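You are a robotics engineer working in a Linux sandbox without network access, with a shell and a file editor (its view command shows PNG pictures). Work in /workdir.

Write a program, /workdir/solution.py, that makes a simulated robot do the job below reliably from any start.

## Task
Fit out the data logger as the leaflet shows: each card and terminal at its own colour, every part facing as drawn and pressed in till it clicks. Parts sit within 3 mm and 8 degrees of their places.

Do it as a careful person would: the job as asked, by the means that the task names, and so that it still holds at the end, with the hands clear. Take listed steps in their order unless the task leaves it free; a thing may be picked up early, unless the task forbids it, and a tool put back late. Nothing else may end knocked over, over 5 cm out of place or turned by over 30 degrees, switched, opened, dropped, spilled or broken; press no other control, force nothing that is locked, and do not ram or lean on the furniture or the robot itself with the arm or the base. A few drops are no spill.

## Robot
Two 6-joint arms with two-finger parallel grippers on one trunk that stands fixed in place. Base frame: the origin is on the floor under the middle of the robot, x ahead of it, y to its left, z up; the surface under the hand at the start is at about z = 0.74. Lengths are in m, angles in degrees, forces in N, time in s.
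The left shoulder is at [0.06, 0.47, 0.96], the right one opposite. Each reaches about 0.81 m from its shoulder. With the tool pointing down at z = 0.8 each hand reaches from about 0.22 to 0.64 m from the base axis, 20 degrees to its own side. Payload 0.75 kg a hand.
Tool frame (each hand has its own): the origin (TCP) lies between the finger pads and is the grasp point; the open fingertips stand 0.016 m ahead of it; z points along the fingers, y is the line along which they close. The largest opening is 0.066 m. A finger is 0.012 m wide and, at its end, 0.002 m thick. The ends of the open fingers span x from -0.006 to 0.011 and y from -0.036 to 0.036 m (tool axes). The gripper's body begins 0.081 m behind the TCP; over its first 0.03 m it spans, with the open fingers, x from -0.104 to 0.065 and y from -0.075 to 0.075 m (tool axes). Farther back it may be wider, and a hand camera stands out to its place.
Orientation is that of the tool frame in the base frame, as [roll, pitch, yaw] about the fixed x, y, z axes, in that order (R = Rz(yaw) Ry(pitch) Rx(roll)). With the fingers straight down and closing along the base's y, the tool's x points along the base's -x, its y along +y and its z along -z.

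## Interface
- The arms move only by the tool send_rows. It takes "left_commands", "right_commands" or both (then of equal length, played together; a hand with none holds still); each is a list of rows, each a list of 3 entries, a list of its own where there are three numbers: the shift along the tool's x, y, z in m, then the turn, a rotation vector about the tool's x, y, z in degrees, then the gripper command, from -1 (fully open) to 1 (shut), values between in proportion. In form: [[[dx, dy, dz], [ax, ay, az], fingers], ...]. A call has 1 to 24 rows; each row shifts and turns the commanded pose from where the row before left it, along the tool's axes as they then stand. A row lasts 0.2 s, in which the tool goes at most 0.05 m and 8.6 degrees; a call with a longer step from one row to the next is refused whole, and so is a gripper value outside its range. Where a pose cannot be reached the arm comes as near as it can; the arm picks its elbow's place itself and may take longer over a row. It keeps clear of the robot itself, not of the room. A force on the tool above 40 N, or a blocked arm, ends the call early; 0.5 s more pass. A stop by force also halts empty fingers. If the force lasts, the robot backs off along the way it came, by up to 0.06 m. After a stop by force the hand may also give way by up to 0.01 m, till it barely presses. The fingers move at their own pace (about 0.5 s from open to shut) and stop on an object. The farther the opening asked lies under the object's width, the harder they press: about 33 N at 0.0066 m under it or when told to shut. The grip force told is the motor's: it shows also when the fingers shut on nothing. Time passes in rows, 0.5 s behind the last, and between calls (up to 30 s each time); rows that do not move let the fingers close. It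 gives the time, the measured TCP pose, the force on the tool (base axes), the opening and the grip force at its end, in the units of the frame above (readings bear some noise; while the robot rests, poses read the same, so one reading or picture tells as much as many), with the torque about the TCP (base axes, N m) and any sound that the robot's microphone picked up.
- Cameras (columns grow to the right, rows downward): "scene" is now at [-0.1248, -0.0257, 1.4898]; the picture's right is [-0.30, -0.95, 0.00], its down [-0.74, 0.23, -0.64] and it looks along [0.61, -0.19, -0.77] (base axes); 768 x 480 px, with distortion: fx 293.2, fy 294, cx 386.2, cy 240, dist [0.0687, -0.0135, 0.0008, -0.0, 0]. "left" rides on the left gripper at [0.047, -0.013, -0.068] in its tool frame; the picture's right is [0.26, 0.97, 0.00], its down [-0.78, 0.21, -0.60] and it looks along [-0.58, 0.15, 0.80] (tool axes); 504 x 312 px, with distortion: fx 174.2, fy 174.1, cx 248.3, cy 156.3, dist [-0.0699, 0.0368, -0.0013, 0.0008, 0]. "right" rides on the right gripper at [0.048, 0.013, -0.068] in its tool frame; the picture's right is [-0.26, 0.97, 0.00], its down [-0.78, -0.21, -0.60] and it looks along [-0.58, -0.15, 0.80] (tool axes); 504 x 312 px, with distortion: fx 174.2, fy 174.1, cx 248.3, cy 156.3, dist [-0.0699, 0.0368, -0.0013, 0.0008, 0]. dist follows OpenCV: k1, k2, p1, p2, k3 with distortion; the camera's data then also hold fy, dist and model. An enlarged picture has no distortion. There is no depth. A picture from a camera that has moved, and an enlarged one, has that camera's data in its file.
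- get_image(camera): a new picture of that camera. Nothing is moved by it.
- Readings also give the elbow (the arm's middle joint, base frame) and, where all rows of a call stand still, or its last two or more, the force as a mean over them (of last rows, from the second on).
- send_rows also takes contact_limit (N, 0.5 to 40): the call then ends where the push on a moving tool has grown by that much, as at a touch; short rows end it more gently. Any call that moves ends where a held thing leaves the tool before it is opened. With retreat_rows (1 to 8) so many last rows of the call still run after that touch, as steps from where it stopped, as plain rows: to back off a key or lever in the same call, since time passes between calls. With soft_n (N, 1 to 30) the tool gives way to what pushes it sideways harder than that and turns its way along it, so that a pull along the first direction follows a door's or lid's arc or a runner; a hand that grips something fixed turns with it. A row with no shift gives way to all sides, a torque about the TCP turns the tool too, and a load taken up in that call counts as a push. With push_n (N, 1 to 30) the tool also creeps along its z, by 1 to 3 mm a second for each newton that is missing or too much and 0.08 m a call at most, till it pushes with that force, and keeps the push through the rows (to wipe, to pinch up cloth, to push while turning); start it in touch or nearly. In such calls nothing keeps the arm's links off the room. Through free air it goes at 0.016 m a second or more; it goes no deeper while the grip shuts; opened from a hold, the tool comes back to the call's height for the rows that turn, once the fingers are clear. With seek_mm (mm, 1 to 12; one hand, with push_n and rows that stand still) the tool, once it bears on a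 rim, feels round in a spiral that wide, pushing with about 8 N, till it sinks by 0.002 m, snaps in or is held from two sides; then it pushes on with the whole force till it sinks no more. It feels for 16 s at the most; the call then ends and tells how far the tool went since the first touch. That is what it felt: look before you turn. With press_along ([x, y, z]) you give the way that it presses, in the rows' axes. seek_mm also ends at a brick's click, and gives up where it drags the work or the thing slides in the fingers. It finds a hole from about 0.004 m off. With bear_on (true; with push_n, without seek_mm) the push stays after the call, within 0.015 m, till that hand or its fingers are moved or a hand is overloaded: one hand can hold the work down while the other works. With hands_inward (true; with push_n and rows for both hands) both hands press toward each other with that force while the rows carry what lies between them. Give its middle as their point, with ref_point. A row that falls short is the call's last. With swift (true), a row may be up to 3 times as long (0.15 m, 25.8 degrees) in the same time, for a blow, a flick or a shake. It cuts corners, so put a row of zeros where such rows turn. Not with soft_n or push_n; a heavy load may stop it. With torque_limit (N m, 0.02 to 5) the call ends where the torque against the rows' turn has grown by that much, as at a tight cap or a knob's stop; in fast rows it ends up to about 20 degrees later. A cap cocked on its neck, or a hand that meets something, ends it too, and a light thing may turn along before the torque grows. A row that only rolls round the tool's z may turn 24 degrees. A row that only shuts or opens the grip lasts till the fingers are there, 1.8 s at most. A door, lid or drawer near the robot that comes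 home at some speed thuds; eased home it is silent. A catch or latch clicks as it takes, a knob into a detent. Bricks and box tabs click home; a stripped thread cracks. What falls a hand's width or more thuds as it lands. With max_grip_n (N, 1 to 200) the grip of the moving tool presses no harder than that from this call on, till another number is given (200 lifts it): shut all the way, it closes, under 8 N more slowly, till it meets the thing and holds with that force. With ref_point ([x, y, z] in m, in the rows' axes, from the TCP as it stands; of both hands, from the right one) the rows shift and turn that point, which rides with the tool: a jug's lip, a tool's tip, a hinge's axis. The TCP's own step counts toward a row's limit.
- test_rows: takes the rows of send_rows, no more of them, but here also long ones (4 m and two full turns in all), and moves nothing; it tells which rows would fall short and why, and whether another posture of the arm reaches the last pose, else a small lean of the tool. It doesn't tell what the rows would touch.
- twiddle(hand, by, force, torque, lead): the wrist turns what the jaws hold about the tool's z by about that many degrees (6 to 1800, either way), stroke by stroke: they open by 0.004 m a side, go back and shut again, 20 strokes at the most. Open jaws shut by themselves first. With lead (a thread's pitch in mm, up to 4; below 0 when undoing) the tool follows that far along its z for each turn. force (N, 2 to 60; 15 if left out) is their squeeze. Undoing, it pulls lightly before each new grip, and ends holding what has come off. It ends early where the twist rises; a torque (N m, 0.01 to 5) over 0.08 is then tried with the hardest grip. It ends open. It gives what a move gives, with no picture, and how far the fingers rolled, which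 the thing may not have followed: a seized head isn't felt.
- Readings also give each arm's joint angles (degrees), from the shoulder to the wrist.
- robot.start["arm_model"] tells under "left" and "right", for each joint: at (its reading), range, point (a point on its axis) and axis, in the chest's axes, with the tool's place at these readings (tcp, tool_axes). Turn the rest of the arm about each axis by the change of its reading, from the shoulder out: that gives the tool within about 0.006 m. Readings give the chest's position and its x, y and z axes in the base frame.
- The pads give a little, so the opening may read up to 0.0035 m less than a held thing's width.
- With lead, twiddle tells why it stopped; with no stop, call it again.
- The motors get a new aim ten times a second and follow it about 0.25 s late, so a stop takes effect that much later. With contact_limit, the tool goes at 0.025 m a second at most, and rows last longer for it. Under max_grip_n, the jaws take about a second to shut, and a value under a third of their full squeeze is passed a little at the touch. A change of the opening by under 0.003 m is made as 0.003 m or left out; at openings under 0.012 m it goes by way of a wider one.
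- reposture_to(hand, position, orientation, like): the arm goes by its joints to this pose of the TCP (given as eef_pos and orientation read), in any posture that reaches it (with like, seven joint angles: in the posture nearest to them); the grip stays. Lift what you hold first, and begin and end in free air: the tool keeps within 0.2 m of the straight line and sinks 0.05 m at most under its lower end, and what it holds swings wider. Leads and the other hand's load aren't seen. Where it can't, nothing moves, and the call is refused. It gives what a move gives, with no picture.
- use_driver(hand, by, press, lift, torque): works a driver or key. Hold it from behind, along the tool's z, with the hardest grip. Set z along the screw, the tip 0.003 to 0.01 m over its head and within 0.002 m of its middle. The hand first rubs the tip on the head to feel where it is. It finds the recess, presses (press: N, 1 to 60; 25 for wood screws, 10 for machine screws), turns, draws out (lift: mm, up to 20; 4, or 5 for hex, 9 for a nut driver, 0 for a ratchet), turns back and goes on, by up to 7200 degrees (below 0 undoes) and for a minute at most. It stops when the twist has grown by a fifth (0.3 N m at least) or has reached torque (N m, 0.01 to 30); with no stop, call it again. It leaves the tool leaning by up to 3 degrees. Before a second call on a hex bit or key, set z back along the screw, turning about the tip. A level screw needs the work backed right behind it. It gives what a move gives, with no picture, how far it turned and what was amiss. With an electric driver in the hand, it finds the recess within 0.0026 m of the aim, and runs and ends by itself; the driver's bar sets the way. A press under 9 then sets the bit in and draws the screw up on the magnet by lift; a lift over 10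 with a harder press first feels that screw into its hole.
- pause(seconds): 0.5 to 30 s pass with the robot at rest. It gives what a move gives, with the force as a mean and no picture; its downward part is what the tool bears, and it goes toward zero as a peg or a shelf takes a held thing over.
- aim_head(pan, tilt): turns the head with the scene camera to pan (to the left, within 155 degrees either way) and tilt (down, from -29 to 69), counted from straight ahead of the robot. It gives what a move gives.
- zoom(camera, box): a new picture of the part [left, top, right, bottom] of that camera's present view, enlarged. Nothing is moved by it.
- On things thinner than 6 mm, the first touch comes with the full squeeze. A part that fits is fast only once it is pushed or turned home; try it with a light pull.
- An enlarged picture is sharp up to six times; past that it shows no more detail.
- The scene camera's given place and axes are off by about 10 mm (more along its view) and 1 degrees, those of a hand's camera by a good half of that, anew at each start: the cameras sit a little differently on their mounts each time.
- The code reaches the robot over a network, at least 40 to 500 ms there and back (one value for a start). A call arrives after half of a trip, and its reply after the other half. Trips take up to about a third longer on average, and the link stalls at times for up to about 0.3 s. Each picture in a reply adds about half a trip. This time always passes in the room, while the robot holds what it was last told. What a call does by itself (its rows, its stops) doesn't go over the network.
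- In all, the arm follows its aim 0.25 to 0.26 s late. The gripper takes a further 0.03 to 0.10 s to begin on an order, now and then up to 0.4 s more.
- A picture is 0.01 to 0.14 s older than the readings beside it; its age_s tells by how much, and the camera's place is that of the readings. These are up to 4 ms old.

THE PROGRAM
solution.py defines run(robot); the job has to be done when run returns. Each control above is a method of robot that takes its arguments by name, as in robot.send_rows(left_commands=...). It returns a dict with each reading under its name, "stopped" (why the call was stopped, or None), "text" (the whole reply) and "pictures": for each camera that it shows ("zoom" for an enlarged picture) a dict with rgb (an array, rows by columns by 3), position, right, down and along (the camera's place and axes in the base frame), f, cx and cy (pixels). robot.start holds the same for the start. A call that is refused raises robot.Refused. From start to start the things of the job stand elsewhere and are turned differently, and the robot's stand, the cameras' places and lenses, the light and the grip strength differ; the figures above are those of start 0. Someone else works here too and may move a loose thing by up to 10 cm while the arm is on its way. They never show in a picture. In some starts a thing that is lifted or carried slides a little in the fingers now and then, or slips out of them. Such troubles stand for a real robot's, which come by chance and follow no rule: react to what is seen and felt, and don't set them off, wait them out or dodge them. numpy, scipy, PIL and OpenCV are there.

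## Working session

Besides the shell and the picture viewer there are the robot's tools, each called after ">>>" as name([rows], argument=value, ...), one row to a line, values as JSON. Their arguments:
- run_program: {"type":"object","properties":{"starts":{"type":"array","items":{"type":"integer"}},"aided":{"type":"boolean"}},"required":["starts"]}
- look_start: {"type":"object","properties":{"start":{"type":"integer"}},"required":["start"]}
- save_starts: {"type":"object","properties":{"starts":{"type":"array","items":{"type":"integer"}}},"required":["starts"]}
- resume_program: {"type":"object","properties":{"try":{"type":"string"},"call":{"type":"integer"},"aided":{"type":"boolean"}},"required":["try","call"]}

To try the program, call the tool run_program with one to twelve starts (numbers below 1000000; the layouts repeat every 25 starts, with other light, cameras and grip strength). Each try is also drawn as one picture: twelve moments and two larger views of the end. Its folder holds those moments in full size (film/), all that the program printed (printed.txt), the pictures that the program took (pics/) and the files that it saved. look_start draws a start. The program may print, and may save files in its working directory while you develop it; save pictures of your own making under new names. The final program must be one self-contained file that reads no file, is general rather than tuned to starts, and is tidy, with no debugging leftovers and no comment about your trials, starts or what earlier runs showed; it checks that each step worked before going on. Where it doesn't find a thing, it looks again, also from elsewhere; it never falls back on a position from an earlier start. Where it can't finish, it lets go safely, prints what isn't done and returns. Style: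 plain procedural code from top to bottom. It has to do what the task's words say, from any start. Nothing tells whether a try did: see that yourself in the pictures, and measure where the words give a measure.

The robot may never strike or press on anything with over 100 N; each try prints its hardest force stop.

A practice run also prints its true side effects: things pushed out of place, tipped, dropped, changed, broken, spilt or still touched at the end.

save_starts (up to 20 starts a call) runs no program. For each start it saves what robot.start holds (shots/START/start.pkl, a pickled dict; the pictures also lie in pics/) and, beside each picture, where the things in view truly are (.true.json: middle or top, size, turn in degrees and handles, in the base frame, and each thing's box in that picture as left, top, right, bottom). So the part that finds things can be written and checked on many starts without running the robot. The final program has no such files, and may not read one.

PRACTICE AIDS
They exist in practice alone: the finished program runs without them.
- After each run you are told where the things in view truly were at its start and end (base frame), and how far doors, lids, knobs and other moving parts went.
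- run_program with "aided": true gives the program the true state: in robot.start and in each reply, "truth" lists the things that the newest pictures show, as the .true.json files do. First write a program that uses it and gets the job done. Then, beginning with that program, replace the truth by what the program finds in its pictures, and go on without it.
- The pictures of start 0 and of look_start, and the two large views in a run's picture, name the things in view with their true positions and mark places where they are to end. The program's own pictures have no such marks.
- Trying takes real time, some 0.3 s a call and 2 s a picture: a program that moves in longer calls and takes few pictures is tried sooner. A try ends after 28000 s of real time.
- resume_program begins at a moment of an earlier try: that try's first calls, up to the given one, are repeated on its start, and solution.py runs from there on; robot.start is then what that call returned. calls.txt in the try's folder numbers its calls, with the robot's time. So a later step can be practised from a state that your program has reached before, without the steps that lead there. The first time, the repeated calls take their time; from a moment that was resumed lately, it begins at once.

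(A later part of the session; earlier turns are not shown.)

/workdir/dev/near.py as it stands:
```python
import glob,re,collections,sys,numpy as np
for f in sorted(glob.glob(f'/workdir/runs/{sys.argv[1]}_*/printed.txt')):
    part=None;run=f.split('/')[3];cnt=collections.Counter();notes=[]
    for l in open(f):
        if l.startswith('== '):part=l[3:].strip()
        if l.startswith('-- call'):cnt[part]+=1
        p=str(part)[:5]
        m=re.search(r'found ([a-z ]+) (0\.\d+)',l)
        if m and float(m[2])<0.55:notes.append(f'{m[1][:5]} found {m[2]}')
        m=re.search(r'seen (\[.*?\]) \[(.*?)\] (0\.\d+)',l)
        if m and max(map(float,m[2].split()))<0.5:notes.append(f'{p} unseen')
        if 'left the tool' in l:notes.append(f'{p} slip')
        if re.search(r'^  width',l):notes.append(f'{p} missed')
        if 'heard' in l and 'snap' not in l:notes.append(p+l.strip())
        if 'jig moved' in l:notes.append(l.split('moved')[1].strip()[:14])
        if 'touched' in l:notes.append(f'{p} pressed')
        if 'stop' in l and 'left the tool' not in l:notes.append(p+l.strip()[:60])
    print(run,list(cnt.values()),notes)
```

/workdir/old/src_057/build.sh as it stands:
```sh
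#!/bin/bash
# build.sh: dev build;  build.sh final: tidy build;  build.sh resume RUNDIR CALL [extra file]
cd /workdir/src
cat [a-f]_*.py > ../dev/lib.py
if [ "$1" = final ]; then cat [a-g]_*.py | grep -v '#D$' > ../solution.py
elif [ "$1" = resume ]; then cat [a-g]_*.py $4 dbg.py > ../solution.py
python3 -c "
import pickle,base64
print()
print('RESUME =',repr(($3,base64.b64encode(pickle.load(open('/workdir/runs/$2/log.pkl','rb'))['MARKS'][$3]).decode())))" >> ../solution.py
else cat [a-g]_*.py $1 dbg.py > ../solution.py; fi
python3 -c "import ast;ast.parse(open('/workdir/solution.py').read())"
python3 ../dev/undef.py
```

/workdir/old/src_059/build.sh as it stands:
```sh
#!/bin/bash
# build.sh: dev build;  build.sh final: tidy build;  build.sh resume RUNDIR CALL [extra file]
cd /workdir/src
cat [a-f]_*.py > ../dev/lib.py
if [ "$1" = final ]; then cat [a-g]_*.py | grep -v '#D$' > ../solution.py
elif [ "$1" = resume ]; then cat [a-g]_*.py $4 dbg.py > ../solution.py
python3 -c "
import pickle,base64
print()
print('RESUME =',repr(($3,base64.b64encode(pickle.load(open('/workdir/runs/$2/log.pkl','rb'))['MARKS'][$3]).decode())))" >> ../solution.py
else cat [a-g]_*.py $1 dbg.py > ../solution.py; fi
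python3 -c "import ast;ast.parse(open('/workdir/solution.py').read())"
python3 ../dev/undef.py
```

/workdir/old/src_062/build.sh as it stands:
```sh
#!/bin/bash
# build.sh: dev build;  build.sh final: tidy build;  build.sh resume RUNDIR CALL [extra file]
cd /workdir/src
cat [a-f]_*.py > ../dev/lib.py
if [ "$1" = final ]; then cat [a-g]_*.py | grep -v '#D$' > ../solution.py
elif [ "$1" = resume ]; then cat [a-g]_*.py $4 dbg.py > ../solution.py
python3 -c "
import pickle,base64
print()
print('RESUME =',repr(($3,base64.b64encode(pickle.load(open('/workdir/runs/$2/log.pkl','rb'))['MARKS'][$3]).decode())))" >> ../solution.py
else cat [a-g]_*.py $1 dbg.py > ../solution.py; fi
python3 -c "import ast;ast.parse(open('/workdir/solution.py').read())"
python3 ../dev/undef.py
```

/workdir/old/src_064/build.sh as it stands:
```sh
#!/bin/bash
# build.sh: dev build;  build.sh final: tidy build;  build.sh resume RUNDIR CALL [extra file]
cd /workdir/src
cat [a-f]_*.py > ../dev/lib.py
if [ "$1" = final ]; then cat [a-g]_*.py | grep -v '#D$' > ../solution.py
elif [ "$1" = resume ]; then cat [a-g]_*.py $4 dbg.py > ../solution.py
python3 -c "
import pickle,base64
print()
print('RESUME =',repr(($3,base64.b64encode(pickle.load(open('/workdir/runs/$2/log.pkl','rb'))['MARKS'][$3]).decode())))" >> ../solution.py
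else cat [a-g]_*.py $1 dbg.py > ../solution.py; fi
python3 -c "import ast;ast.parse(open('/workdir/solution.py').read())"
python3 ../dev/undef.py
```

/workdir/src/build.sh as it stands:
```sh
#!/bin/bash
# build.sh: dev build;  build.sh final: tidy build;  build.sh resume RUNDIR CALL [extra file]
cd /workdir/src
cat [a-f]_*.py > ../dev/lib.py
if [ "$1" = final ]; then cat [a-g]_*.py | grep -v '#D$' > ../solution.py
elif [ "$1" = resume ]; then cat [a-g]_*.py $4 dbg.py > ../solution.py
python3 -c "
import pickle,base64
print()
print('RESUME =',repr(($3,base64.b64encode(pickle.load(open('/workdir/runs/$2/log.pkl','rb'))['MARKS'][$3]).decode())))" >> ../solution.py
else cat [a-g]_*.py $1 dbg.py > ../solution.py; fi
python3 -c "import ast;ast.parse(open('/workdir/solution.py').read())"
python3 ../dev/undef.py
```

>>> run_program(starts=[141,142,143,144,146,147,148,149,164,303,328,150])

```text
start 141: the program ran to its end; ended at 1453 s after 1029 calls; force stops 0; side effects: none; picture: runs/064_start141/film.png
truly, at the start (base frame, m): power card middle [0.543, 0.187, 0.785], turned -90.0 degrees; processor card middle [0.543, 0.267, 0.785], turned -90.0 degrees; input card middle [0.543, 0.147, 0.785], turned -90.0 degrees; memory card middle [0.543, 0.227, 0.785], turned -90.0 degrees; card retainer middle [0.598, -0.219, 0.753], turned 170.0 degrees; radio module middle [0.643, -0.09, 0.76], turned 172.0 degrees; two way terminal middle [0.398, -0.13, 0.746], turned 34.0 degrees; three way terminal middle [0.356, -0.028, 0.746], turned -76.0 degrees; four way terminal middle [0.272, -0.182, 0.746], turned 123.0 degrees; logger chassis middle [0.543, 0.005, 0.793], turned -90.0 degrees; logger assembly jig middle [0.535, 0.005, 0.755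], turned -90.0 degrees; red work t-shirt middle [0.527, -0.462, 0.784], its own corners (two of the hem, then the upper outer ends) [[0.433, -0.47, 0.743], [0.537, -0.444, 0.742], [0.446, -0.587, 0.752], [0.459, -0.403, 0.741]], the middle of its top edge [0.636, -0.494, 0.744], 12% lying open
truly, at the end (base frame, m): power card middle [0.564, 0.066, 0.807], turned -90.0 degrees; processor card middle [0.564, 0.038, 0.807], turned -90.0 degrees; input card middle [0.564, 0.01, 0.807], turned -90.0 degrees; memory card middle [0.564, -0.018, 0.807], turned -90.0 degrees; card retainer middle [0.588, 0.024, 0.836], turned -90.0 degrees; radio module middle [0.572, -0.072, 0.795], turned -90.0 degrees; two way terminal middle [0.494, 0.066, 0.782], turned -91.0 degrees; three way terminal middle [0.494, 0.022, 0.782], turned -90.0 degrees; four way terminal middle [0.494, -0.03, 0.782], turned -90.0 degrees; red work t-shirt middle [0.527, -0.462, 0.784], its own corners (two of the hem, then the upper outer ends) [[0.433, -0.47, 0.743], [0.537, -0.444, 0.742], [0.446, -0.587, 0.752], [0.459, -0.403, 0.741]], the middle of its top edge [0.636, -0.494, 0.744], 12% lying open
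                                                                                                                                                                                                                                                                                                                                                                                                                                                                                                                                                                                                                                                                                                                                                                                                                                                                                                                                                                                                                                                                                                                                                                                                                                                                                                                                                                                                                                                                                                                                                                                                                                                                                                                                                                                                                                                                                                                                                                                                                                                                                                                                                                                                                                                                                                                                                                                                                                                                                                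                                                      .
cpu 157 pictures 183 calls 1029 not done []

start 142: the program ran to its end; ended at 1360 s after 1143 calls; force stops 0; side effects: none; picture: runs/064_start142/film.png
truly, at the start (base frame, m): power card middle [0.543, 0.187, 0.785], turned -90.0 degrees; processor card middle [0.543, 0.267, 0.785], turned -90.0 degrees; input card middle [0.543, 0.147, 0.785], turned -90.0 degrees; memory card middle [0.543, 0.227, 0.785], turned -90.0 degrees; card retainer middle [0.538, -0.301, 0.752], turned 150.0 degrees; radio module middle [0.585, -0.21, 0.76], turned 139.0 degrees; two way terminal middle [0.314, -0.09, 0.746], turned 26.0 degrees; three way terminal middle [0.376, -0.047, 0.746], turned -109.0 degrees; four way terminal middle [0.43, -0.236, 0.754], turned -14.0 degrees; logger chassis middle [0.543, 0.005, 0.793], turned -90.0 degrees; logger assembly jig middle [0.535, 0.005, 0.755], turned -90.0 degrees; red work t-shirt middle [0.527, -0.462, 0.784], its own corners (two of the hem, then the upper outer ends) [[0.433, -0.47, 0.743], [0.537, -0.444, 0.742], [0.446, -0.587, 0.752], [0.459, -0.403, 0.741]], the middle of its top edge [0.636, -0.494, 0.744], 12% lying open
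truly, at the end (base frame, m): power card middle [0.564, 0.067, 0.807], turned -90.0 degrees; processor card middle [0.564, 0.039, 0.807], turned -90.0 degrees; input card middle [0.564, 0.011, 0.807], turned -90.0 degrees; memory card middle [0.564, -0.017, 0.807], turned -90.0 degrees; card retainer middle [0.588, 0.025, 0.836], turned -90.0 degrees; radio module middle [0.572, -0.071, 0.795], turned -89.0 degrees; two way terminal middle [0.494, 0.067, 0.782], turned -90.0 degrees; three way terminal middle [0.494, 0.023, 0.782], turned -90.0 degrees; four way terminal middle [0.494, -0.029, 0.782], turned -90.0 degrees; red work t-shirt middle [0.527, -0.462, 0.784], its own corners (two of the hem, then the upper outer ends) [[0.433, -0.47, 0.743], [0.537, -0.444, 0.742], [0.446, -0.587, 0.752], [0.459, -0.403, 0.741]], the middle of its top edge [0.636, -0.494, 0.744], 12% lying open
                                                                                                                                                                                                                                                                                                                                                                                                                                                                                                                                                                                                                                                                                                                                                                                                                                                                                                                                                                                                                                                                                                                                                                                                                                                                                                                                                                                                                                                                                                                                                     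                                                                                                                                                                                                                                                                                                                                                                                                                                                                                                                                                                                                                                                                                                                                                                                                                                                                                                                                                                                                 .
cpu 140 pictures 194 calls 1143 not done []

start 143: the program ran to its end; ended at 1423 s after 1050 calls; force stops 0; side effects: none; picture: runs/064_start143/film.png
truly, at the start (base frame, m): power card middle [0.543, 0.187, 0.785], turned -90.0 degrees; processor card middle [0.543, 0.267, 0.785], turned -90.0 degrees; input card middle [0.543, 0.147, 0.785], turned -90.0 degrees; memory card middle [0.543, 0.227, 0.785], turned -90.0 degrees; card retainer middle [0.597, -0.291, 0.753], turned 168.0 degrees; radio module middle [0.608, -0.15, 0.76], turned 42.0 degrees; two way terminal middle [0.454, -0.221, 0.754], turned -4.0 degrees; three way terminal middle [0.369, -0.151, 0.746], turned 92.0 degrees; four way terminal middle [0.432, -0.269, 0.754], turned 116.0 degrees; logger chassis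 middle [0.543, 0.005, 0.793], turned -90.0 degrees; logger assembly jig middle [0.535, 0.005, 0.755], turned -90.0 degrees; red work t-shirt middle [0.527, -0.462, 0.784], its own corners (two of the hem, then the upper outer ends) [[0.434, -0.47, 0.743], [0.537, -0.444, 0.742], [0.446, -0.587, 0.752], [0.459, -0.403, 0.741]], the middle of its top edge [0.636, -0.493, 0.744], 12% lying open
truly, at the end (base frame, m): power card middle [0.564, 0.066, 0.807], turned -90.0 degrees; processor card middle [0.564, 0.038, 0.807], turned -90.0 degrees; input card middle [0.565, 0.01, 0.808], turned -90.0 degrees; memory card middle [0.565, -0.018, 0.807], turned -90.0 degrees; card retainer middle [0.589, 0.024, 0.836], turned -90.0 degrees; radio module middle [0.573, -0.072, 0.795], turned -90.0 degrees; two way terminal middle [0.495, 0.066, 0.782], turned -90.0 degrees; three way terminal middle [0.495, 0.022, 0.782], turned -90.0 degrees; four way terminal middle [0.495, -0.03, 0.782], turned -90.0 degrees; red work t-shirt middle [0.527, -0.462, 0.784], its own corners (two of the hem, then the upper outer ends) [[0.434, -0.47, 0.743], [0.537, -0.444, 0.742], [0.446, -0.587, 0.752], [0.459, -0.403, 0.741]], the middle of its top edge [0.636, -0.493, 0.744], 12% lying open
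                                                                                                                                                                                                                                                                                                                                                                                                                                                                                                                                                                                                                                                                                                                                                                                                                                                                                                                                                                                                                                                                                                                                                                                                                                                                                                                                                                                                                                                                                                                                                                                                                                                                                                                                                                                                                                                                                                                                                                                                                                                                                                                                                                                                                                                                                                                                                                                                                                                                                                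                                                      .
cpu 116 pictures 175 calls 1050 not done []

start 144: the program ran to its end; ended at 1552 s after 1121 calls; force stops 0; side effects: none; picture: runs/064_start144/film.png
truly, at the start (base frame, m): power card middle [0.543, 0.187, 0.785], turned -90.0 degrees; processor card middle [0.543, 0.267, 0.785], turned -90.0 degrees; input card middle [0.543, 0.147, 0.785], turned -90.0 degrees; memory card middle [0.543, 0.227, 0.785], turned -90.0 degrees; card retainer middle [0.555, -0.19, 0.753], turned 71.0 degrees; radio module middle [0.406, 0.13, 0.757], turned 180.0 degrees; two way terminal middle [0.502, -0.2, 0.754], turned 130.0 degrees; three way terminal middle [0.428, -0.168, 0.754], turned 41.0 degrees; four way terminal middle [0.425, -0.241, 0.754], turned -144.0 degrees; logger chassis middle [0.543, 0.005, 0.793], turned -90.0 degrees; logger assembly jig middle [0.535, 0.005, 0.755], turned -90.0 degrees; red work t-shirt middle [0.527, -0.462, 0.784], its own corners (two of the hem, then the upper outer ends) [[0.433, -0.47, 0.743], [0.537, -0.444, 0.742], [0.446, -0.587, 0.752], [0.459, -0.403, 0.741]], the middle of its top edge [0.636, -0.494, 0.744], 12% lying open
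truly, at the end (base frame, m): power card middle [0.565, 0.065, 0.807], turned -90.0 degrees; processor card middle [0.565, 0.037, 0.807], turned -90.0 degrees; input card middle [0.565, 0.009, 0.807], turned -90.0 degrees; memory card middle [0.565, -0.019, 0.807], turned -90.0 degrees; card retainer middle [0.589, 0.023, 0.836], turned 90.0 degrees; radio module middle [0.573, -0.073, 0.795], turned -90.0 degrees; two way terminal middle [0.495, 0.065, 0.782], turned -91.0 degrees; three way terminal middle [0.495, 0.021, 0.782], turned -90.0 degrees; four way terminal middle [0.495, -0.031, 0.782], turned -90.0 degrees; red work t-shirt middle [0.527, -0.462, 0.784], its own corners (two of the hem, then the upper outer ends) [[0.433, -0.47, 0.743], [0.537, -0.444, 0.742], [0.446, -0.587, 0.752], [0.459, -0.403, 0.741]], the middle of its top edge [0.636, -0.494, 0.744], 12% lying open
                                                                                                                                                                                                                                                                                                                                                                                                                                                                                                                                                                                                                                                                                                                                                                                                                                                                                                                                                                                                                                                                                                                                                                                                                                                                                                                                                                                                                                                                                                                                                      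                                                                                                                                                                                                                                                                                                                                                                                                                                                                                                                                                                                                                                                                                                                                                                                                                                                                                                                                                                                                .
cpu 150 pictures 208 calls 1121 not done []

start 146: the program ran to its end; ended at 1382 s after 953 calls; force stops 0; side effects: none; picture: runs/064_start146/film.png
truly, at the start (base frame, m): power card middle [0.543, 0.187, 0.785], turned -90.0 degrees; processor card middle [0.543, 0.267, 0.785], turned -90.0 degrees; input card middle [0.543, 0.147, 0.785], turned -90.0 degrees; memory card middle [0.543, 0.227, 0.785], turned -90.0 degrees; card retainer middle [0.598, -0.186, 0.753], turned 77.0 degrees; radio module middle [0.627, -0.303, 0.758], turned -90.0 degrees; two way terminal middle [0.337, -0.169, 0.746], turned 172.0 degrees; three way terminal middle [0.418, -0.098, 0.754], turned -142.0 degrees; four way terminal middle [0.342, -0.258, 0.746], turned -122.0 degrees; logger chassis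 middle [0.543, 0.005, 0.793], turned -90.0 degrees; logger assembly jig middle [0.535, 0.005, 0.755], turned -90.0 degrees; red work t-shirt middle [0.527, -0.462, 0.784], its own corners (two of the hem, then the upper outer ends) [[0.433, -0.47, 0.743], [0.537, -0.444, 0.742], [0.446, -0.587, 0.752], [0.459, -0.403, 0.741]], the middle of its top edge [0.636, -0.494, 0.744], 12% lying open
truly, at the end (base frame, m): power card middle [0.564, 0.066, 0.807], turned -90.0 degrees; processor card middle [0.564, 0.037, 0.807], turned -90.0 degrees; input card middle [0.565, 0.009, 0.807], turned -90.0 degrees; memory card middle [0.564, -0.019, 0.807], turned -90.0 degrees; card retainer middle [0.588, 0.024, 0.836], turned 90.0 degrees; radio module middle [0.572, -0.072, 0.795], turned -90.0 degrees; two way terminal middle [0.494, 0.066, 0.782], turned -90.0 degrees; three way terminal middle [0.494, 0.022, 0.782], turned -90.0 degrees; four way terminal middle [0.494, -0.03, 0.782], turned -90.0 degrees; red work t-shirt middle [0.527, -0.462, 0.784], its own corners (two of the hem, then the upper outer ends) [[0.433, -0.47, 0.743], [0.537, -0.444, 0.742], [0.446, -0.587, 0.752], [0.459, -0.403, 0.741]], the middle of its top edge [0.636, -0.494, 0.744], 12% lying open
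                                                                                                                                                                                                                                                                                                                                                                                                                                                                                                                                                                                                                                                                                                                                                                                                                                                                                                                                                                                                                                                                                                                                                                                                                                                                                                                                                                                                                                                                                                                                                                                                                                                                                                                                                                                                                                                                                                                                                                                                                                                                                                                                                                                                                                                                                                                                                                                                                                                                                                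                                                       .
cpu 123 pictures 168 calls 953 not done []

start 147: the program ran to its end; ended at 1577 s after 976 calls; force stops 0; side effects: none; picture: runs/064_start147/film.png
truly, at the start (base frame, m): power card middle [0.543, 0.187, 0.785], turned -90.0 degrees; processor card middle [0.543, 0.267, 0.785], turned -90.0 degrees; input card middle [0.543, 0.147, 0.785], turned -90.0 degrees; memory card middle [0.543, 0.227, 0.785], turned -90.0 degrees; card retainer middle [0.557, -0.222, 0.753], turned -117.0 degrees; radio module middle [0.66, -0.1, 0.76], turned -75.0 degrees; two way terminal middle [0.451, -0.17, 0.754], turned -170.0 degrees; three way terminal middle [0.417, -0.126, 0.754], turned 35.0 degrees; four way terminal middle [0.422, -0.291, 0.754], turned -101.0 degrees; logger chassis middle [0.543, 0.005, 0.793], turned -90.0 degrees; logger assembly jig middle [0.535, 0.005, 0.755], turned -90.0 degrees
truly, at the end (base frame, m): power card middle [0.564, 0.066, 0.807], turned -90.0 degrees; processor card middle [0.564, 0.038, 0.807], turned -90.0 degrees; input card middle [0.564, 0.01, 0.807], turned -90.0 degrees; memory card middle [0.564, -0.018, 0.807], turned -91.0 degrees; card retainer middle [0.588, 0.024, 0.836], turned 90.0 degrees; radio module middle [0.572, -0.072, 0.795], turned -90.0 degrees; two way terminal middle [0.494, 0.066, 0.782], turned -90.0 degrees; three way terminal middle [0.494, 0.022, 0.782], turned -90.0 degrees; four way terminal middle [0.494, -0.03, 0.782], turned -90.0 degrees; red work t-shirt middle [0.527, -0.462, 0.784], its own corners (two of the hem, then the upper outer ends) [[0.433, -0.47, 0.743], [0.537, -0.444, 0.742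], [0.446, -0.587, 0.752], [0.459, -0.403, 0.741]], the middle of its top edge [0.636, -0.494, 0.744], 12% lying open
                                                                                                                                                                                                                                                                                                                                                                                                                                                                                                                                                                                                                                                                                                                                                                                                                                                                                                                                                                                                                                                                                                                                                                                                                                                                                                                                                                                                                                                                                                                                                                                                                                                                                                                                                                                                                                                                                                                                                                                                                                                                                                                                                                                                                                                                                                                                                                          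                                                                                                                                                                             .
cpu 126 pictures 164 calls 976 not done []

start 148: the program ran to its end; ended at 1618 s after 1091 calls; force stops 0; side effects: none; picture: runs/064_start148/film.png
truly, at the start (base frame, m): power card middle [0.543, 0.187, 0.785], turned -90.0 degrees; processor card middle [0.543, 0.267, 0.785], turned -90.0 degrees; input card middle [0.543, 0.147, 0.785], turned -90.0 degrees; memory card middle [0.543, 0.227, 0.785], turned -90.0 degrees; card retainer middle [0.618, -0.268, 0.753], turned -65.0 degrees; radio module middle [0.446, 0.136, 0.76], turned 174.0 degrees; two way terminal middle [0.449, -0.212, 0.754], turned -57.0 degrees; three way terminal middle [0.416, -0.128, 0.754], turned -33.0 degrees; four way terminal middle [0.495, -0.274, 0.754], turned 16.0 degrees; logger chassis middle [0.543, 0.005, 0.793], turned -90.0 degrees; logger assembly jig middle [0.535, 0.005, 0.755], turned -90.0 degrees; red work t-shirt middle [0.527, -0.462, 0.784], its own corners (two of the hem, then the upper outer ends) [[0.434, -0.47, 0.743], [0.537, -0.444, 0.742], [0.446, -0.587, 0.752], [0.459, -0.403, 0.741]], the middle of its top edge [0.636, -0.493, 0.744], 12% lying open
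truly, at the end (base frame, m): power card middle [0.565, 0.065, 0.807], turned -90.0 degrees; processor card middle [0.565, 0.037, 0.807], turned -90.0 degrees; input card middle [0.565, 0.009, 0.807], turned -90.0 degrees; memory card middle [0.565, -0.018, 0.807], turned -90.0 degrees; card retainer middle [0.589, 0.024, 0.836], turned 90.0 degrees; radio module middle [0.573, -0.072, 0.795], turned -90.0 degrees; two way terminal middle [0.495, 0.066, 0.782], turned -90.0 degrees; three way terminal middle [0.495, 0.022, 0.782], turned -89.0 degrees; four way terminal middle [0.495, -0.03, 0.782], turned -90.0 degrees; red work t-shirt middle [0.527, -0.462, 0.784], its own corners (two of the hem, then the upper outer ends) [[0.434, -0.47, 0.743], [0.537, -0.444, 0.742], [0.446, -0.587, 0.752], [0.459, -0.403, 0.741]], the middle of its top edge [0.636, -0.493, 0.744], 12% lying open
                                                                                                                                                                                                                                                                                                                                                                                                                                                                                                                                                                                                                                                                                                                                                                                                                                                                                                                                                                                                                                                                                                                                                                                                                                                                                                                                                                                                                                                                                                                                                       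                                                                                                                                                                                                                                                                                                                                                                                                                                                                                                                                                                                                                                                                                                                                                                                                                                                                                                                                                                                               .
cpu 130 pictures 184 calls 1091 not done []

start 149: the program ran to its end; ended at 1458 s after 1195 calls; force stops 0; side effects: none; picture: runs/064_start149/film.png
truly, at the start (base frame, m): power card middle [0.543, 0.137, 0.785], turned -90.0 degrees; processor card middle [0.543, 0.217, 0.785], turned -90.0 degrees; input card middle [0.543, 0.097, 0.785], turned -90.0 degrees; memory card middle [0.543, 0.177, 0.785], turned -90.0 degrees; card retainer middle [0.638, -0.298, 0.753], turned -96.0 degrees; radio module middle [0.566, -0.27, 0.76], turned 164.0 degrees; two way terminal middle [0.417, -0.241, 0.754], turned 99.0 degrees; three way terminal middle [0.432, -0.159, 0.754], turned 173.0 degrees; four way terminal middle [0.448, -0.327, 0.754], turned -123.0 degrees; red work t-shirt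 middle [0.527, -0.512, 0.784], its own corners (two of the hem, then the upper outer ends) [[0.433, -0.52, 0.743], [0.537, -0.494, 0.742], [0.446, -0.637, 0.752], [0.459, -0.453, 0.741]], the middle of its top edge [0.636, -0.544, 0.744], 12% lying open; logger chassis middle [0.543, -0.045, 0.793], turned -90.0 degrees; logger assembly jig middle [0.535, -0.045, 0.755], turned -90.0 degrees
truly, at the end (base frame, m): power card middle [0.565, 0.017, 0.807], turned -90.0 degrees; processor card middle [0.565, -0.01, 0.807], turned -90.0 degrees; input card middle [0.565, -0.038, 0.807], turned -90.0 degrees; memory card middle [0.565, -0.066, 0.807], turned -90.0 degrees; card retainer middle [0.589, -0.024, 0.836], turned -90.0 degrees; radio module middle [0.573, -0.12, 0.795], turned -90.0 degrees; two way terminal middle [0.495, 0.018, 0.782], turned -90.0 degrees; three way terminal middle [0.495, -0.026, 0.782], turned -91.0 degrees; four way terminal middle [0.495, -0.078, 0.782], turned -90.0 degrees; red work t-shirt middle [0.527, -0.512, 0.784], its own corners (two of the hem, then the upper outer ends) [[0.433, -0.52, 0.743], [0.537, -0.494, 0.742], [0.446, -0.637, 0.752], [0.459, -0.453, 0.741]], the middle of its top edge [0.636, -0.544, 0.744], 12% lying open
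                                                                                                                                                                                                                                                                                                                                                                                                                                                                                                                                                                                                                                                                                                                                                                                                                                                                                                                                                                                                                                                                                                                                                                                                                                                                                                                                                                                                                                                                                                                                                                                                                                                                                                                                                                                                                                                                                                                                                                                                                                                                                                                                                                                                                                                                                                                                                                                                                                                                                                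                                                      .
cpu 137 pictures 204 calls 1195 not done []

start 164: the program ran to its end; ended at 1998 s after 1195 calls; force stops 0; side effects: none; picture: runs/064_start164/film.png
truly, at the start (base frame, m): power card middle [0.543, 0.187, 0.785], turned -90.0 degrees; processor card middle [0.543, 0.267, 0.785], turned -90.0 degrees; input card middle [0.543, 0.147, 0.785], turned -90.0 degrees; memory card middle [0.543, 0.227, 0.785], turned -90.0 degrees; card retainer middle [0.547, -0.223, 0.753], turned -153.0 degrees; radio module middle [0.671, -0.089, 0.752], turned 4.0 degrees; two way terminal middle [0.429, -0.125, 0.754], turned -54.0 degrees; three way terminal middle [0.406, -0.069, 0.751], turned 36.0 degrees; four way terminal middle [0.35, -0.166, 0.746], turned 71.0 degrees; logger chassis middle [0.543, 0.005, 0.793], turned -90.0 degrees; logger assembly jig middle [0.535, 0.005, 0.755], turned -90.0 degrees
truly, at the end (base frame, m): power card middle [0.564, 0.065, 0.807], turned -90.0 degrees; processor card middle [0.564, 0.037, 0.807], turned -90.0 degrees; input card middle [0.564, 0.009, 0.807], turned -90.0 degrees; memory card middle [0.564, -0.019, 0.807], turned -90.0 degrees; card retainer middle [0.588, 0.024, 0.836], turned -90.0 degrees; radio module middle [0.572, -0.072, 0.795], turned -90.0 degrees; two way terminal middle [0.494, 0.066, 0.782], turned -90.0 degrees; three way terminal middle [0.494, 0.022, 0.782], turned -90.0 degrees; four way terminal middle [0.494, -0.03, 0.782], turned -90.0 degrees; red work t-shirt middle [0.527, -0.462, 0.784], its own corners (two of the hem, then the upper outer ends) [[0.433, -0.47, 0.743], [0.537, -0.444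, 0.742], [0.446, -0.587, 0.752], [0.459, -0.403, 0.741]], the middle of its top edge [0.636, -0.494, 0.744], 12% lying open
                                                                                                                                                                                                                                                                                                                                                                                                                                                                                                                                                                                                                                                                                                                                                                                                                                                                                                                                                                                                                                                                                                                                                                                                                                                                                                                                                                                                                                                                                                                                                                                                                                                                                                                                                                                                                                                                                                                                                                                                                                                                                                                                                                                                                                                                                                                                                                   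                                                                                                                                                                                   .
cpu 145 pictures 204 calls 1195 not done []

start 303: the program ran to its end; ended at 1375 s after 1133 calls; force stops 0; side effects: none; picture: runs/064_start303/film.png
truly, at the start (base frame, m): power card middle [0.543, 0.137, 0.785], turned -90.0 degrees; processor card middle [0.543, 0.217, 0.785], turned -90.0 degrees; input card middle [0.543, 0.097, 0.785], turned -90.0 degrees; memory card middle [0.543, 0.177, 0.785], turned -90.0 degrees; card retainer middle [0.597, -0.302, 0.753], turned -153.0 degrees; radio module middle [0.683, -0.072, 0.764], turned 4.0 degrees; two way terminal middle [0.453, -0.251, 0.754], turned 16.0 degrees; three way terminal middle [0.423, -0.215, 0.754], turned -102.0 degrees; four way terminal middle [0.43, -0.334, 0.754], turned -45.0 degrees; logger chassis middle [0.543, -0.045, 0.793], turned -90.0 degrees; logger assembly jig middle [0.535, -0.045, 0.755], turned -90.0 degrees; red work t-shirt middle [0.527, -0.512, 0.784], its own corners (two of the hem, then the upper outer ends) [[0.434, -0.52, 0.743], [0.537, -0.494, 0.742], [0.446, -0.637, 0.752], [0.459, -0.453, 0.741]], the middle of its top edge [0.636, -0.543, 0.744], 12% lying open
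truly, at the end (base frame, m): power card middle [0.564, 0.018, 0.807], turned -90.0 degrees; processor card middle [0.564, -0.011, 0.807], turned -90.0 degrees; input card middle [0.564, -0.038, 0.807], turned -90.0 degrees; memory card middle [0.564, -0.066, 0.807], turned -90.0 degrees; card retainer middle [0.588, -0.024, 0.836], turned -90.0 degrees; radio module middle [0.572, -0.12, 0.795], turned -90.0 degrees; two way terminal middle [0.494, 0.018, 0.782], turned -90.0 degrees; three way terminal middle [0.494, -0.026, 0.782], turned -90.0 degrees; four way terminal middle [0.494, -0.078, 0.782], turned -90.0 degrees; red work t-shirt middle [0.527, -0.512, 0.784], its own corners (two of the hem, then the upper outer ends) [[0.434, -0.52, 0.743], [0.537, -0.494, 0.742], [0.446, -0.637, 0.752], [0.459, -0.453, 0.741]], the middle of its top edge [0.636, -0.543, 0.744], 12% lying open
                                                                                                                                                                                                                                                                                                                                                                                                                                                                                                                                                                                                                                                                                                                                                                                                                                                                                                                                                                                                                                                                                                                                                                                                                                                                                                                                                                                                                                                                                                                                                  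                                                                                                                                                                                                                                                                                                                                                                                                                                                                                                                                                                                                                                                                                                                                                                                                                                                                                                                                                                                                    .
cpu 170 pictures 191 calls 1133 not done []

start 328: the program ran to its end; ended at 1962 s after 1439 calls; force stops 0; side effects: none; picture: runs/064_start328/film.png
truly, at the start (base frame, m): power card middle [0.543, 0.137, 0.785], turned -90.0 degrees; processor card middle [0.543, 0.217, 0.785], turned -90.0 degrees; input card middle [0.543, 0.097, 0.785], turned -90.0 degrees; memory card middle [0.543, 0.177, 0.785], turned -90.0 degrees; card retainer middle [0.597, -0.302, 0.753], turned -153.0 degrees; radio module middle [0.683, -0.072, 0.764], turned 4.0 degrees; two way terminal middle [0.453, -0.251, 0.754], turned 16.0 degrees; three way terminal middle [0.423, -0.215, 0.754], turned -102.0 degrees; four way terminal middle [0.43, -0.334, 0.754], turned -45.0 degrees; logger chassis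 middle [0.543, -0.045, 0.793], turned -90.0 degrees; logger assembly jig middle [0.535, -0.045, 0.755], turned -90.0 degrees; red work t-shirt middle [0.527, -0.512, 0.784], its own corners (two of the hem, then the upper outer ends) [[0.433, -0.52, 0.743], [0.537, -0.494, 0.742], [0.446, -0.637, 0.752], [0.459, -0.453, 0.741]], the middle of its top edge [0.636, -0.544, 0.744], 12% lying open
truly, at the end (base frame, m): power card middle [0.564, 0.016, 0.807], turned -90.0 degrees; processor card middle [0.564, -0.012, 0.807], turned -90.0 degrees; input card middle [0.564, -0.04, 0.807], turned -90.0 degrees; memory card middle [0.564, -0.067, 0.807], turned -90.0 degrees; card retainer middle [0.588, -0.025, 0.836], turned -90.0 degrees; radio module middle [0.572, -0.121, 0.795], turned -90.0 degrees; two way terminal middle [0.494, 0.017, 0.782], turned -89.0 degrees; three way terminal middle [0.494, -0.027, 0.782], turned -90.0 degrees; four way terminal middle [0.494, -0.079, 0.782], turned -90.0 degrees; red work t-shirt middle [0.527, -0.512, 0.784], its own corners (two of the hem, then the upper outer ends) [[0.433, -0.52, 0.743], [0.537, -0.494, 0.742], [0.446, -0.637, 0.752], [0.459, -0.453, 0.741]], the middle of its top edge [0.636, -0.544, 0.744], 12% lying open
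                                                                                                                                                                                                                                                                                                                                                                                                                                                                                                                                                                                                                                                                                                                                                                                                                                                                                                                                                                                                                                                                                                                                                                                                                                                                                                                                                                                                                                                                                                                                                                                                                                                                                                                                                                                                                                                                                                                                                                                                                                                                                                                                                                                                                                                                                                                                                                                                                                                                                                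                                                      .
cpu 159 pictures 250 calls 1439 not done []

start 150: the program ran to its end; ended at 2201 s after 1387 calls; force stops 0; side effects: none; picture: runs/064_start150/film.png
truly, at the start (base frame, m): power card middle [0.543, 0.137, 0.785], turned -90.0 degrees; processor card middle [0.543, 0.217, 0.785], turned -90.0 degrees; input card middle [0.543, 0.097, 0.785], turned -90.0 degrees; memory card middle [0.543, 0.177, 0.785], turned -90.0 degrees; card retainer middle [0.563, -0.31, 0.753], turned -121.0 degrees; radio module middle [0.524, -0.189, 0.76], turned 52.0 degrees; two way terminal middle [0.266, -0.13, 0.746], turned -87.0 degrees; three way terminal middle [0.428, -0.148, 0.754], turned 142.0 degrees; four way terminal middle [0.443, -0.279, 0.754], turned 50.0 degrees; logger chassis middle [0.543, -0.045, 0.793], turned -90.0 degrees; logger assembly jig middle [0.535, -0.045, 0.755], turned -90.0 degrees; red work t-shirt middle [0.527, -0.512, 0.784], its own corners (two of the hem, then the upper outer ends) [[0.433, -0.52, 0.743], [0.537, -0.494, 0.742], [0.446, -0.637, 0.752], [0.459, -0.453, 0.741]], the middle of its top edge [0.636, -0.544, 0.744], 12% lying open
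truly, at the end (base frame, m): power card middle [0.565, 0.018, 0.807], turned -90.0 degrees; processor card middle [0.565, -0.01, 0.807], turned -90.0 degrees; input card middle [0.565, -0.039, 0.808], turned -90.0 degrees; memory card middle [0.565, -0.066, 0.807], turned -90.0 degrees; card retainer middle [0.589, -0.024, 0.836], turned -90.0 degrees; radio module middle [0.573, -0.12, 0.795], turned -89.0 degrees; two way terminal middle [0.495, 0.018, 0.782], turned -90.0 degrees; three way terminal middle [0.495, -0.026, 0.782], turned -90.0 degrees; four way terminal middle [0.495, -0.078, 0.782], turned -90.0 degrees; red work t-shirt middle [0.527, -0.512, 0.784], its own corners (two of the hem, then the upper outer ends) [[0.433, -0.52, 0.743], [0.537, -0.494, 0.742], [0.446, -0.637, 0.752], [0.459, -0.453, 0.741]], the middle of its top edge [0.636, -0.544, 0.744], 12% lying open
                                                                                                                                                                                                                                                                                                                                                                                                                                                                                                                                                                                                                                                                                                                                                                                                                                                                                                                                                                                                                                                                                                                                                                                                                                                                                                                                                                                                                                                                                                                                                   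                                                                                                                                                                                                                                                                                                                                                                                                                                                                                                                                                                                                                                                                                                                                                                                                                                                                                                                                                                                                   .
cpu 137 pictures 238 calls 1387 not done []
```

```bash
cd /workdir; python3 dev/near.py 064 2>&1 | cut -c1-220 | head -90
```

```text
064_start141 [2, 1, 1, 1, 1, 3, 1, 2, 2, 3] ['card  slip', 'four  unseen']
064_start142 [1, 1, 1, 1, 3, 2, 2, 2, 3] ['card  pressed', 'four  unseen']
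064_start143 [1, 1, 1, 1, 2, 1, 2, 2, 3] ['[ 1.1 -1.2  0.', 'four stop right [2.6 1.1 0.5] [-0.2  3.7 -7.2 -0.   3.4 -0.1] Non', 'four  missed']
064_start144 [1, 1, 1, 1, 2, 1, 4, 2, 2] ['two w unseen', '[ 1.7 -1.9  0.']
064_start146 [1, 1, 1, 1, 3, 2, 3, 2, 2] ['card  pressed', 'radio found 0.54', 'two w unseen']
064_start147 [2, 1, 1, 1, 1, 3, 1, 2, 2, 2] ['card  pressed']
064_start148 [1, 1, 1, 1, 2, 2, 3, 2, 3] ['[ 0.9 -1.2  0.', 'two w unseen']
064_start149 [2, 2, 1, 1, 2, 2, 2, 2, 2] []
064_start150 [2, 1, 1, 1, 3, 1, 3, 4, 2] ['card  pressed', '[ 2.   0.6  0.']
064_start164 [2, 1, 1, 1, 1, 2, 1, 2, 2, 2] ['[ 1.  -1.6  0.']
064_start303 [2, 2, 2, 1, 1, 3, 1, 2, 2, 2] ['card  missed']
064_start328 [2, 2, 2, 1, 1, 2, 1, 4, 2, 2] ['two w missed']
```

View /workdir/runs/064_start328/film.png

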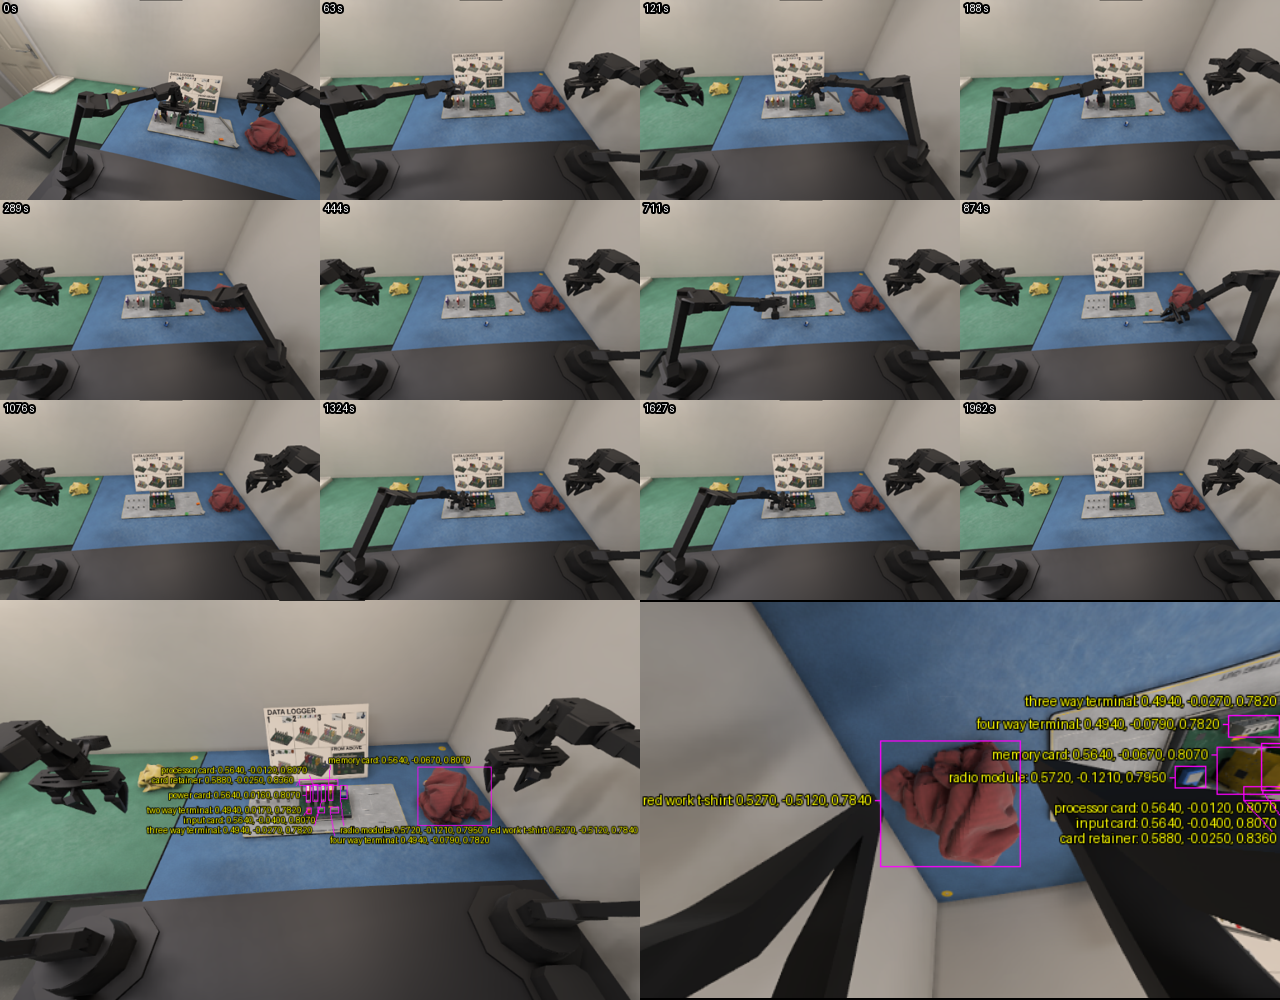

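```bash
cd /workdir; rm -rf old/src_064; cp -r src old/src_064; src/build.sh final; wc solution.py; grep -n "print(\|open(\|pickle\|truth\|#D\|trace\|checkpoint" solution.py; awk 'length>120' solution.py; cp solution.py old/solution_final_065.py; md5sum solution.py
```

```text
unused globals ['make_card', 'make_terminal']
 1919 13135 94819 solution.py
577:        if np.trace(tool_doubt(hand)[1][:3, :3]) < 36:
914:                       20000 if np.trace(spread) > 120 else 3000)
1909:        print('The robot refused a call:', refusal)
1919:    print('Not done: ' + ', '.join(left) if left else 'All parts have clicked into their places.')
1a00aaff09d6afa4fff6e9259c8c7d42  solution.py
```

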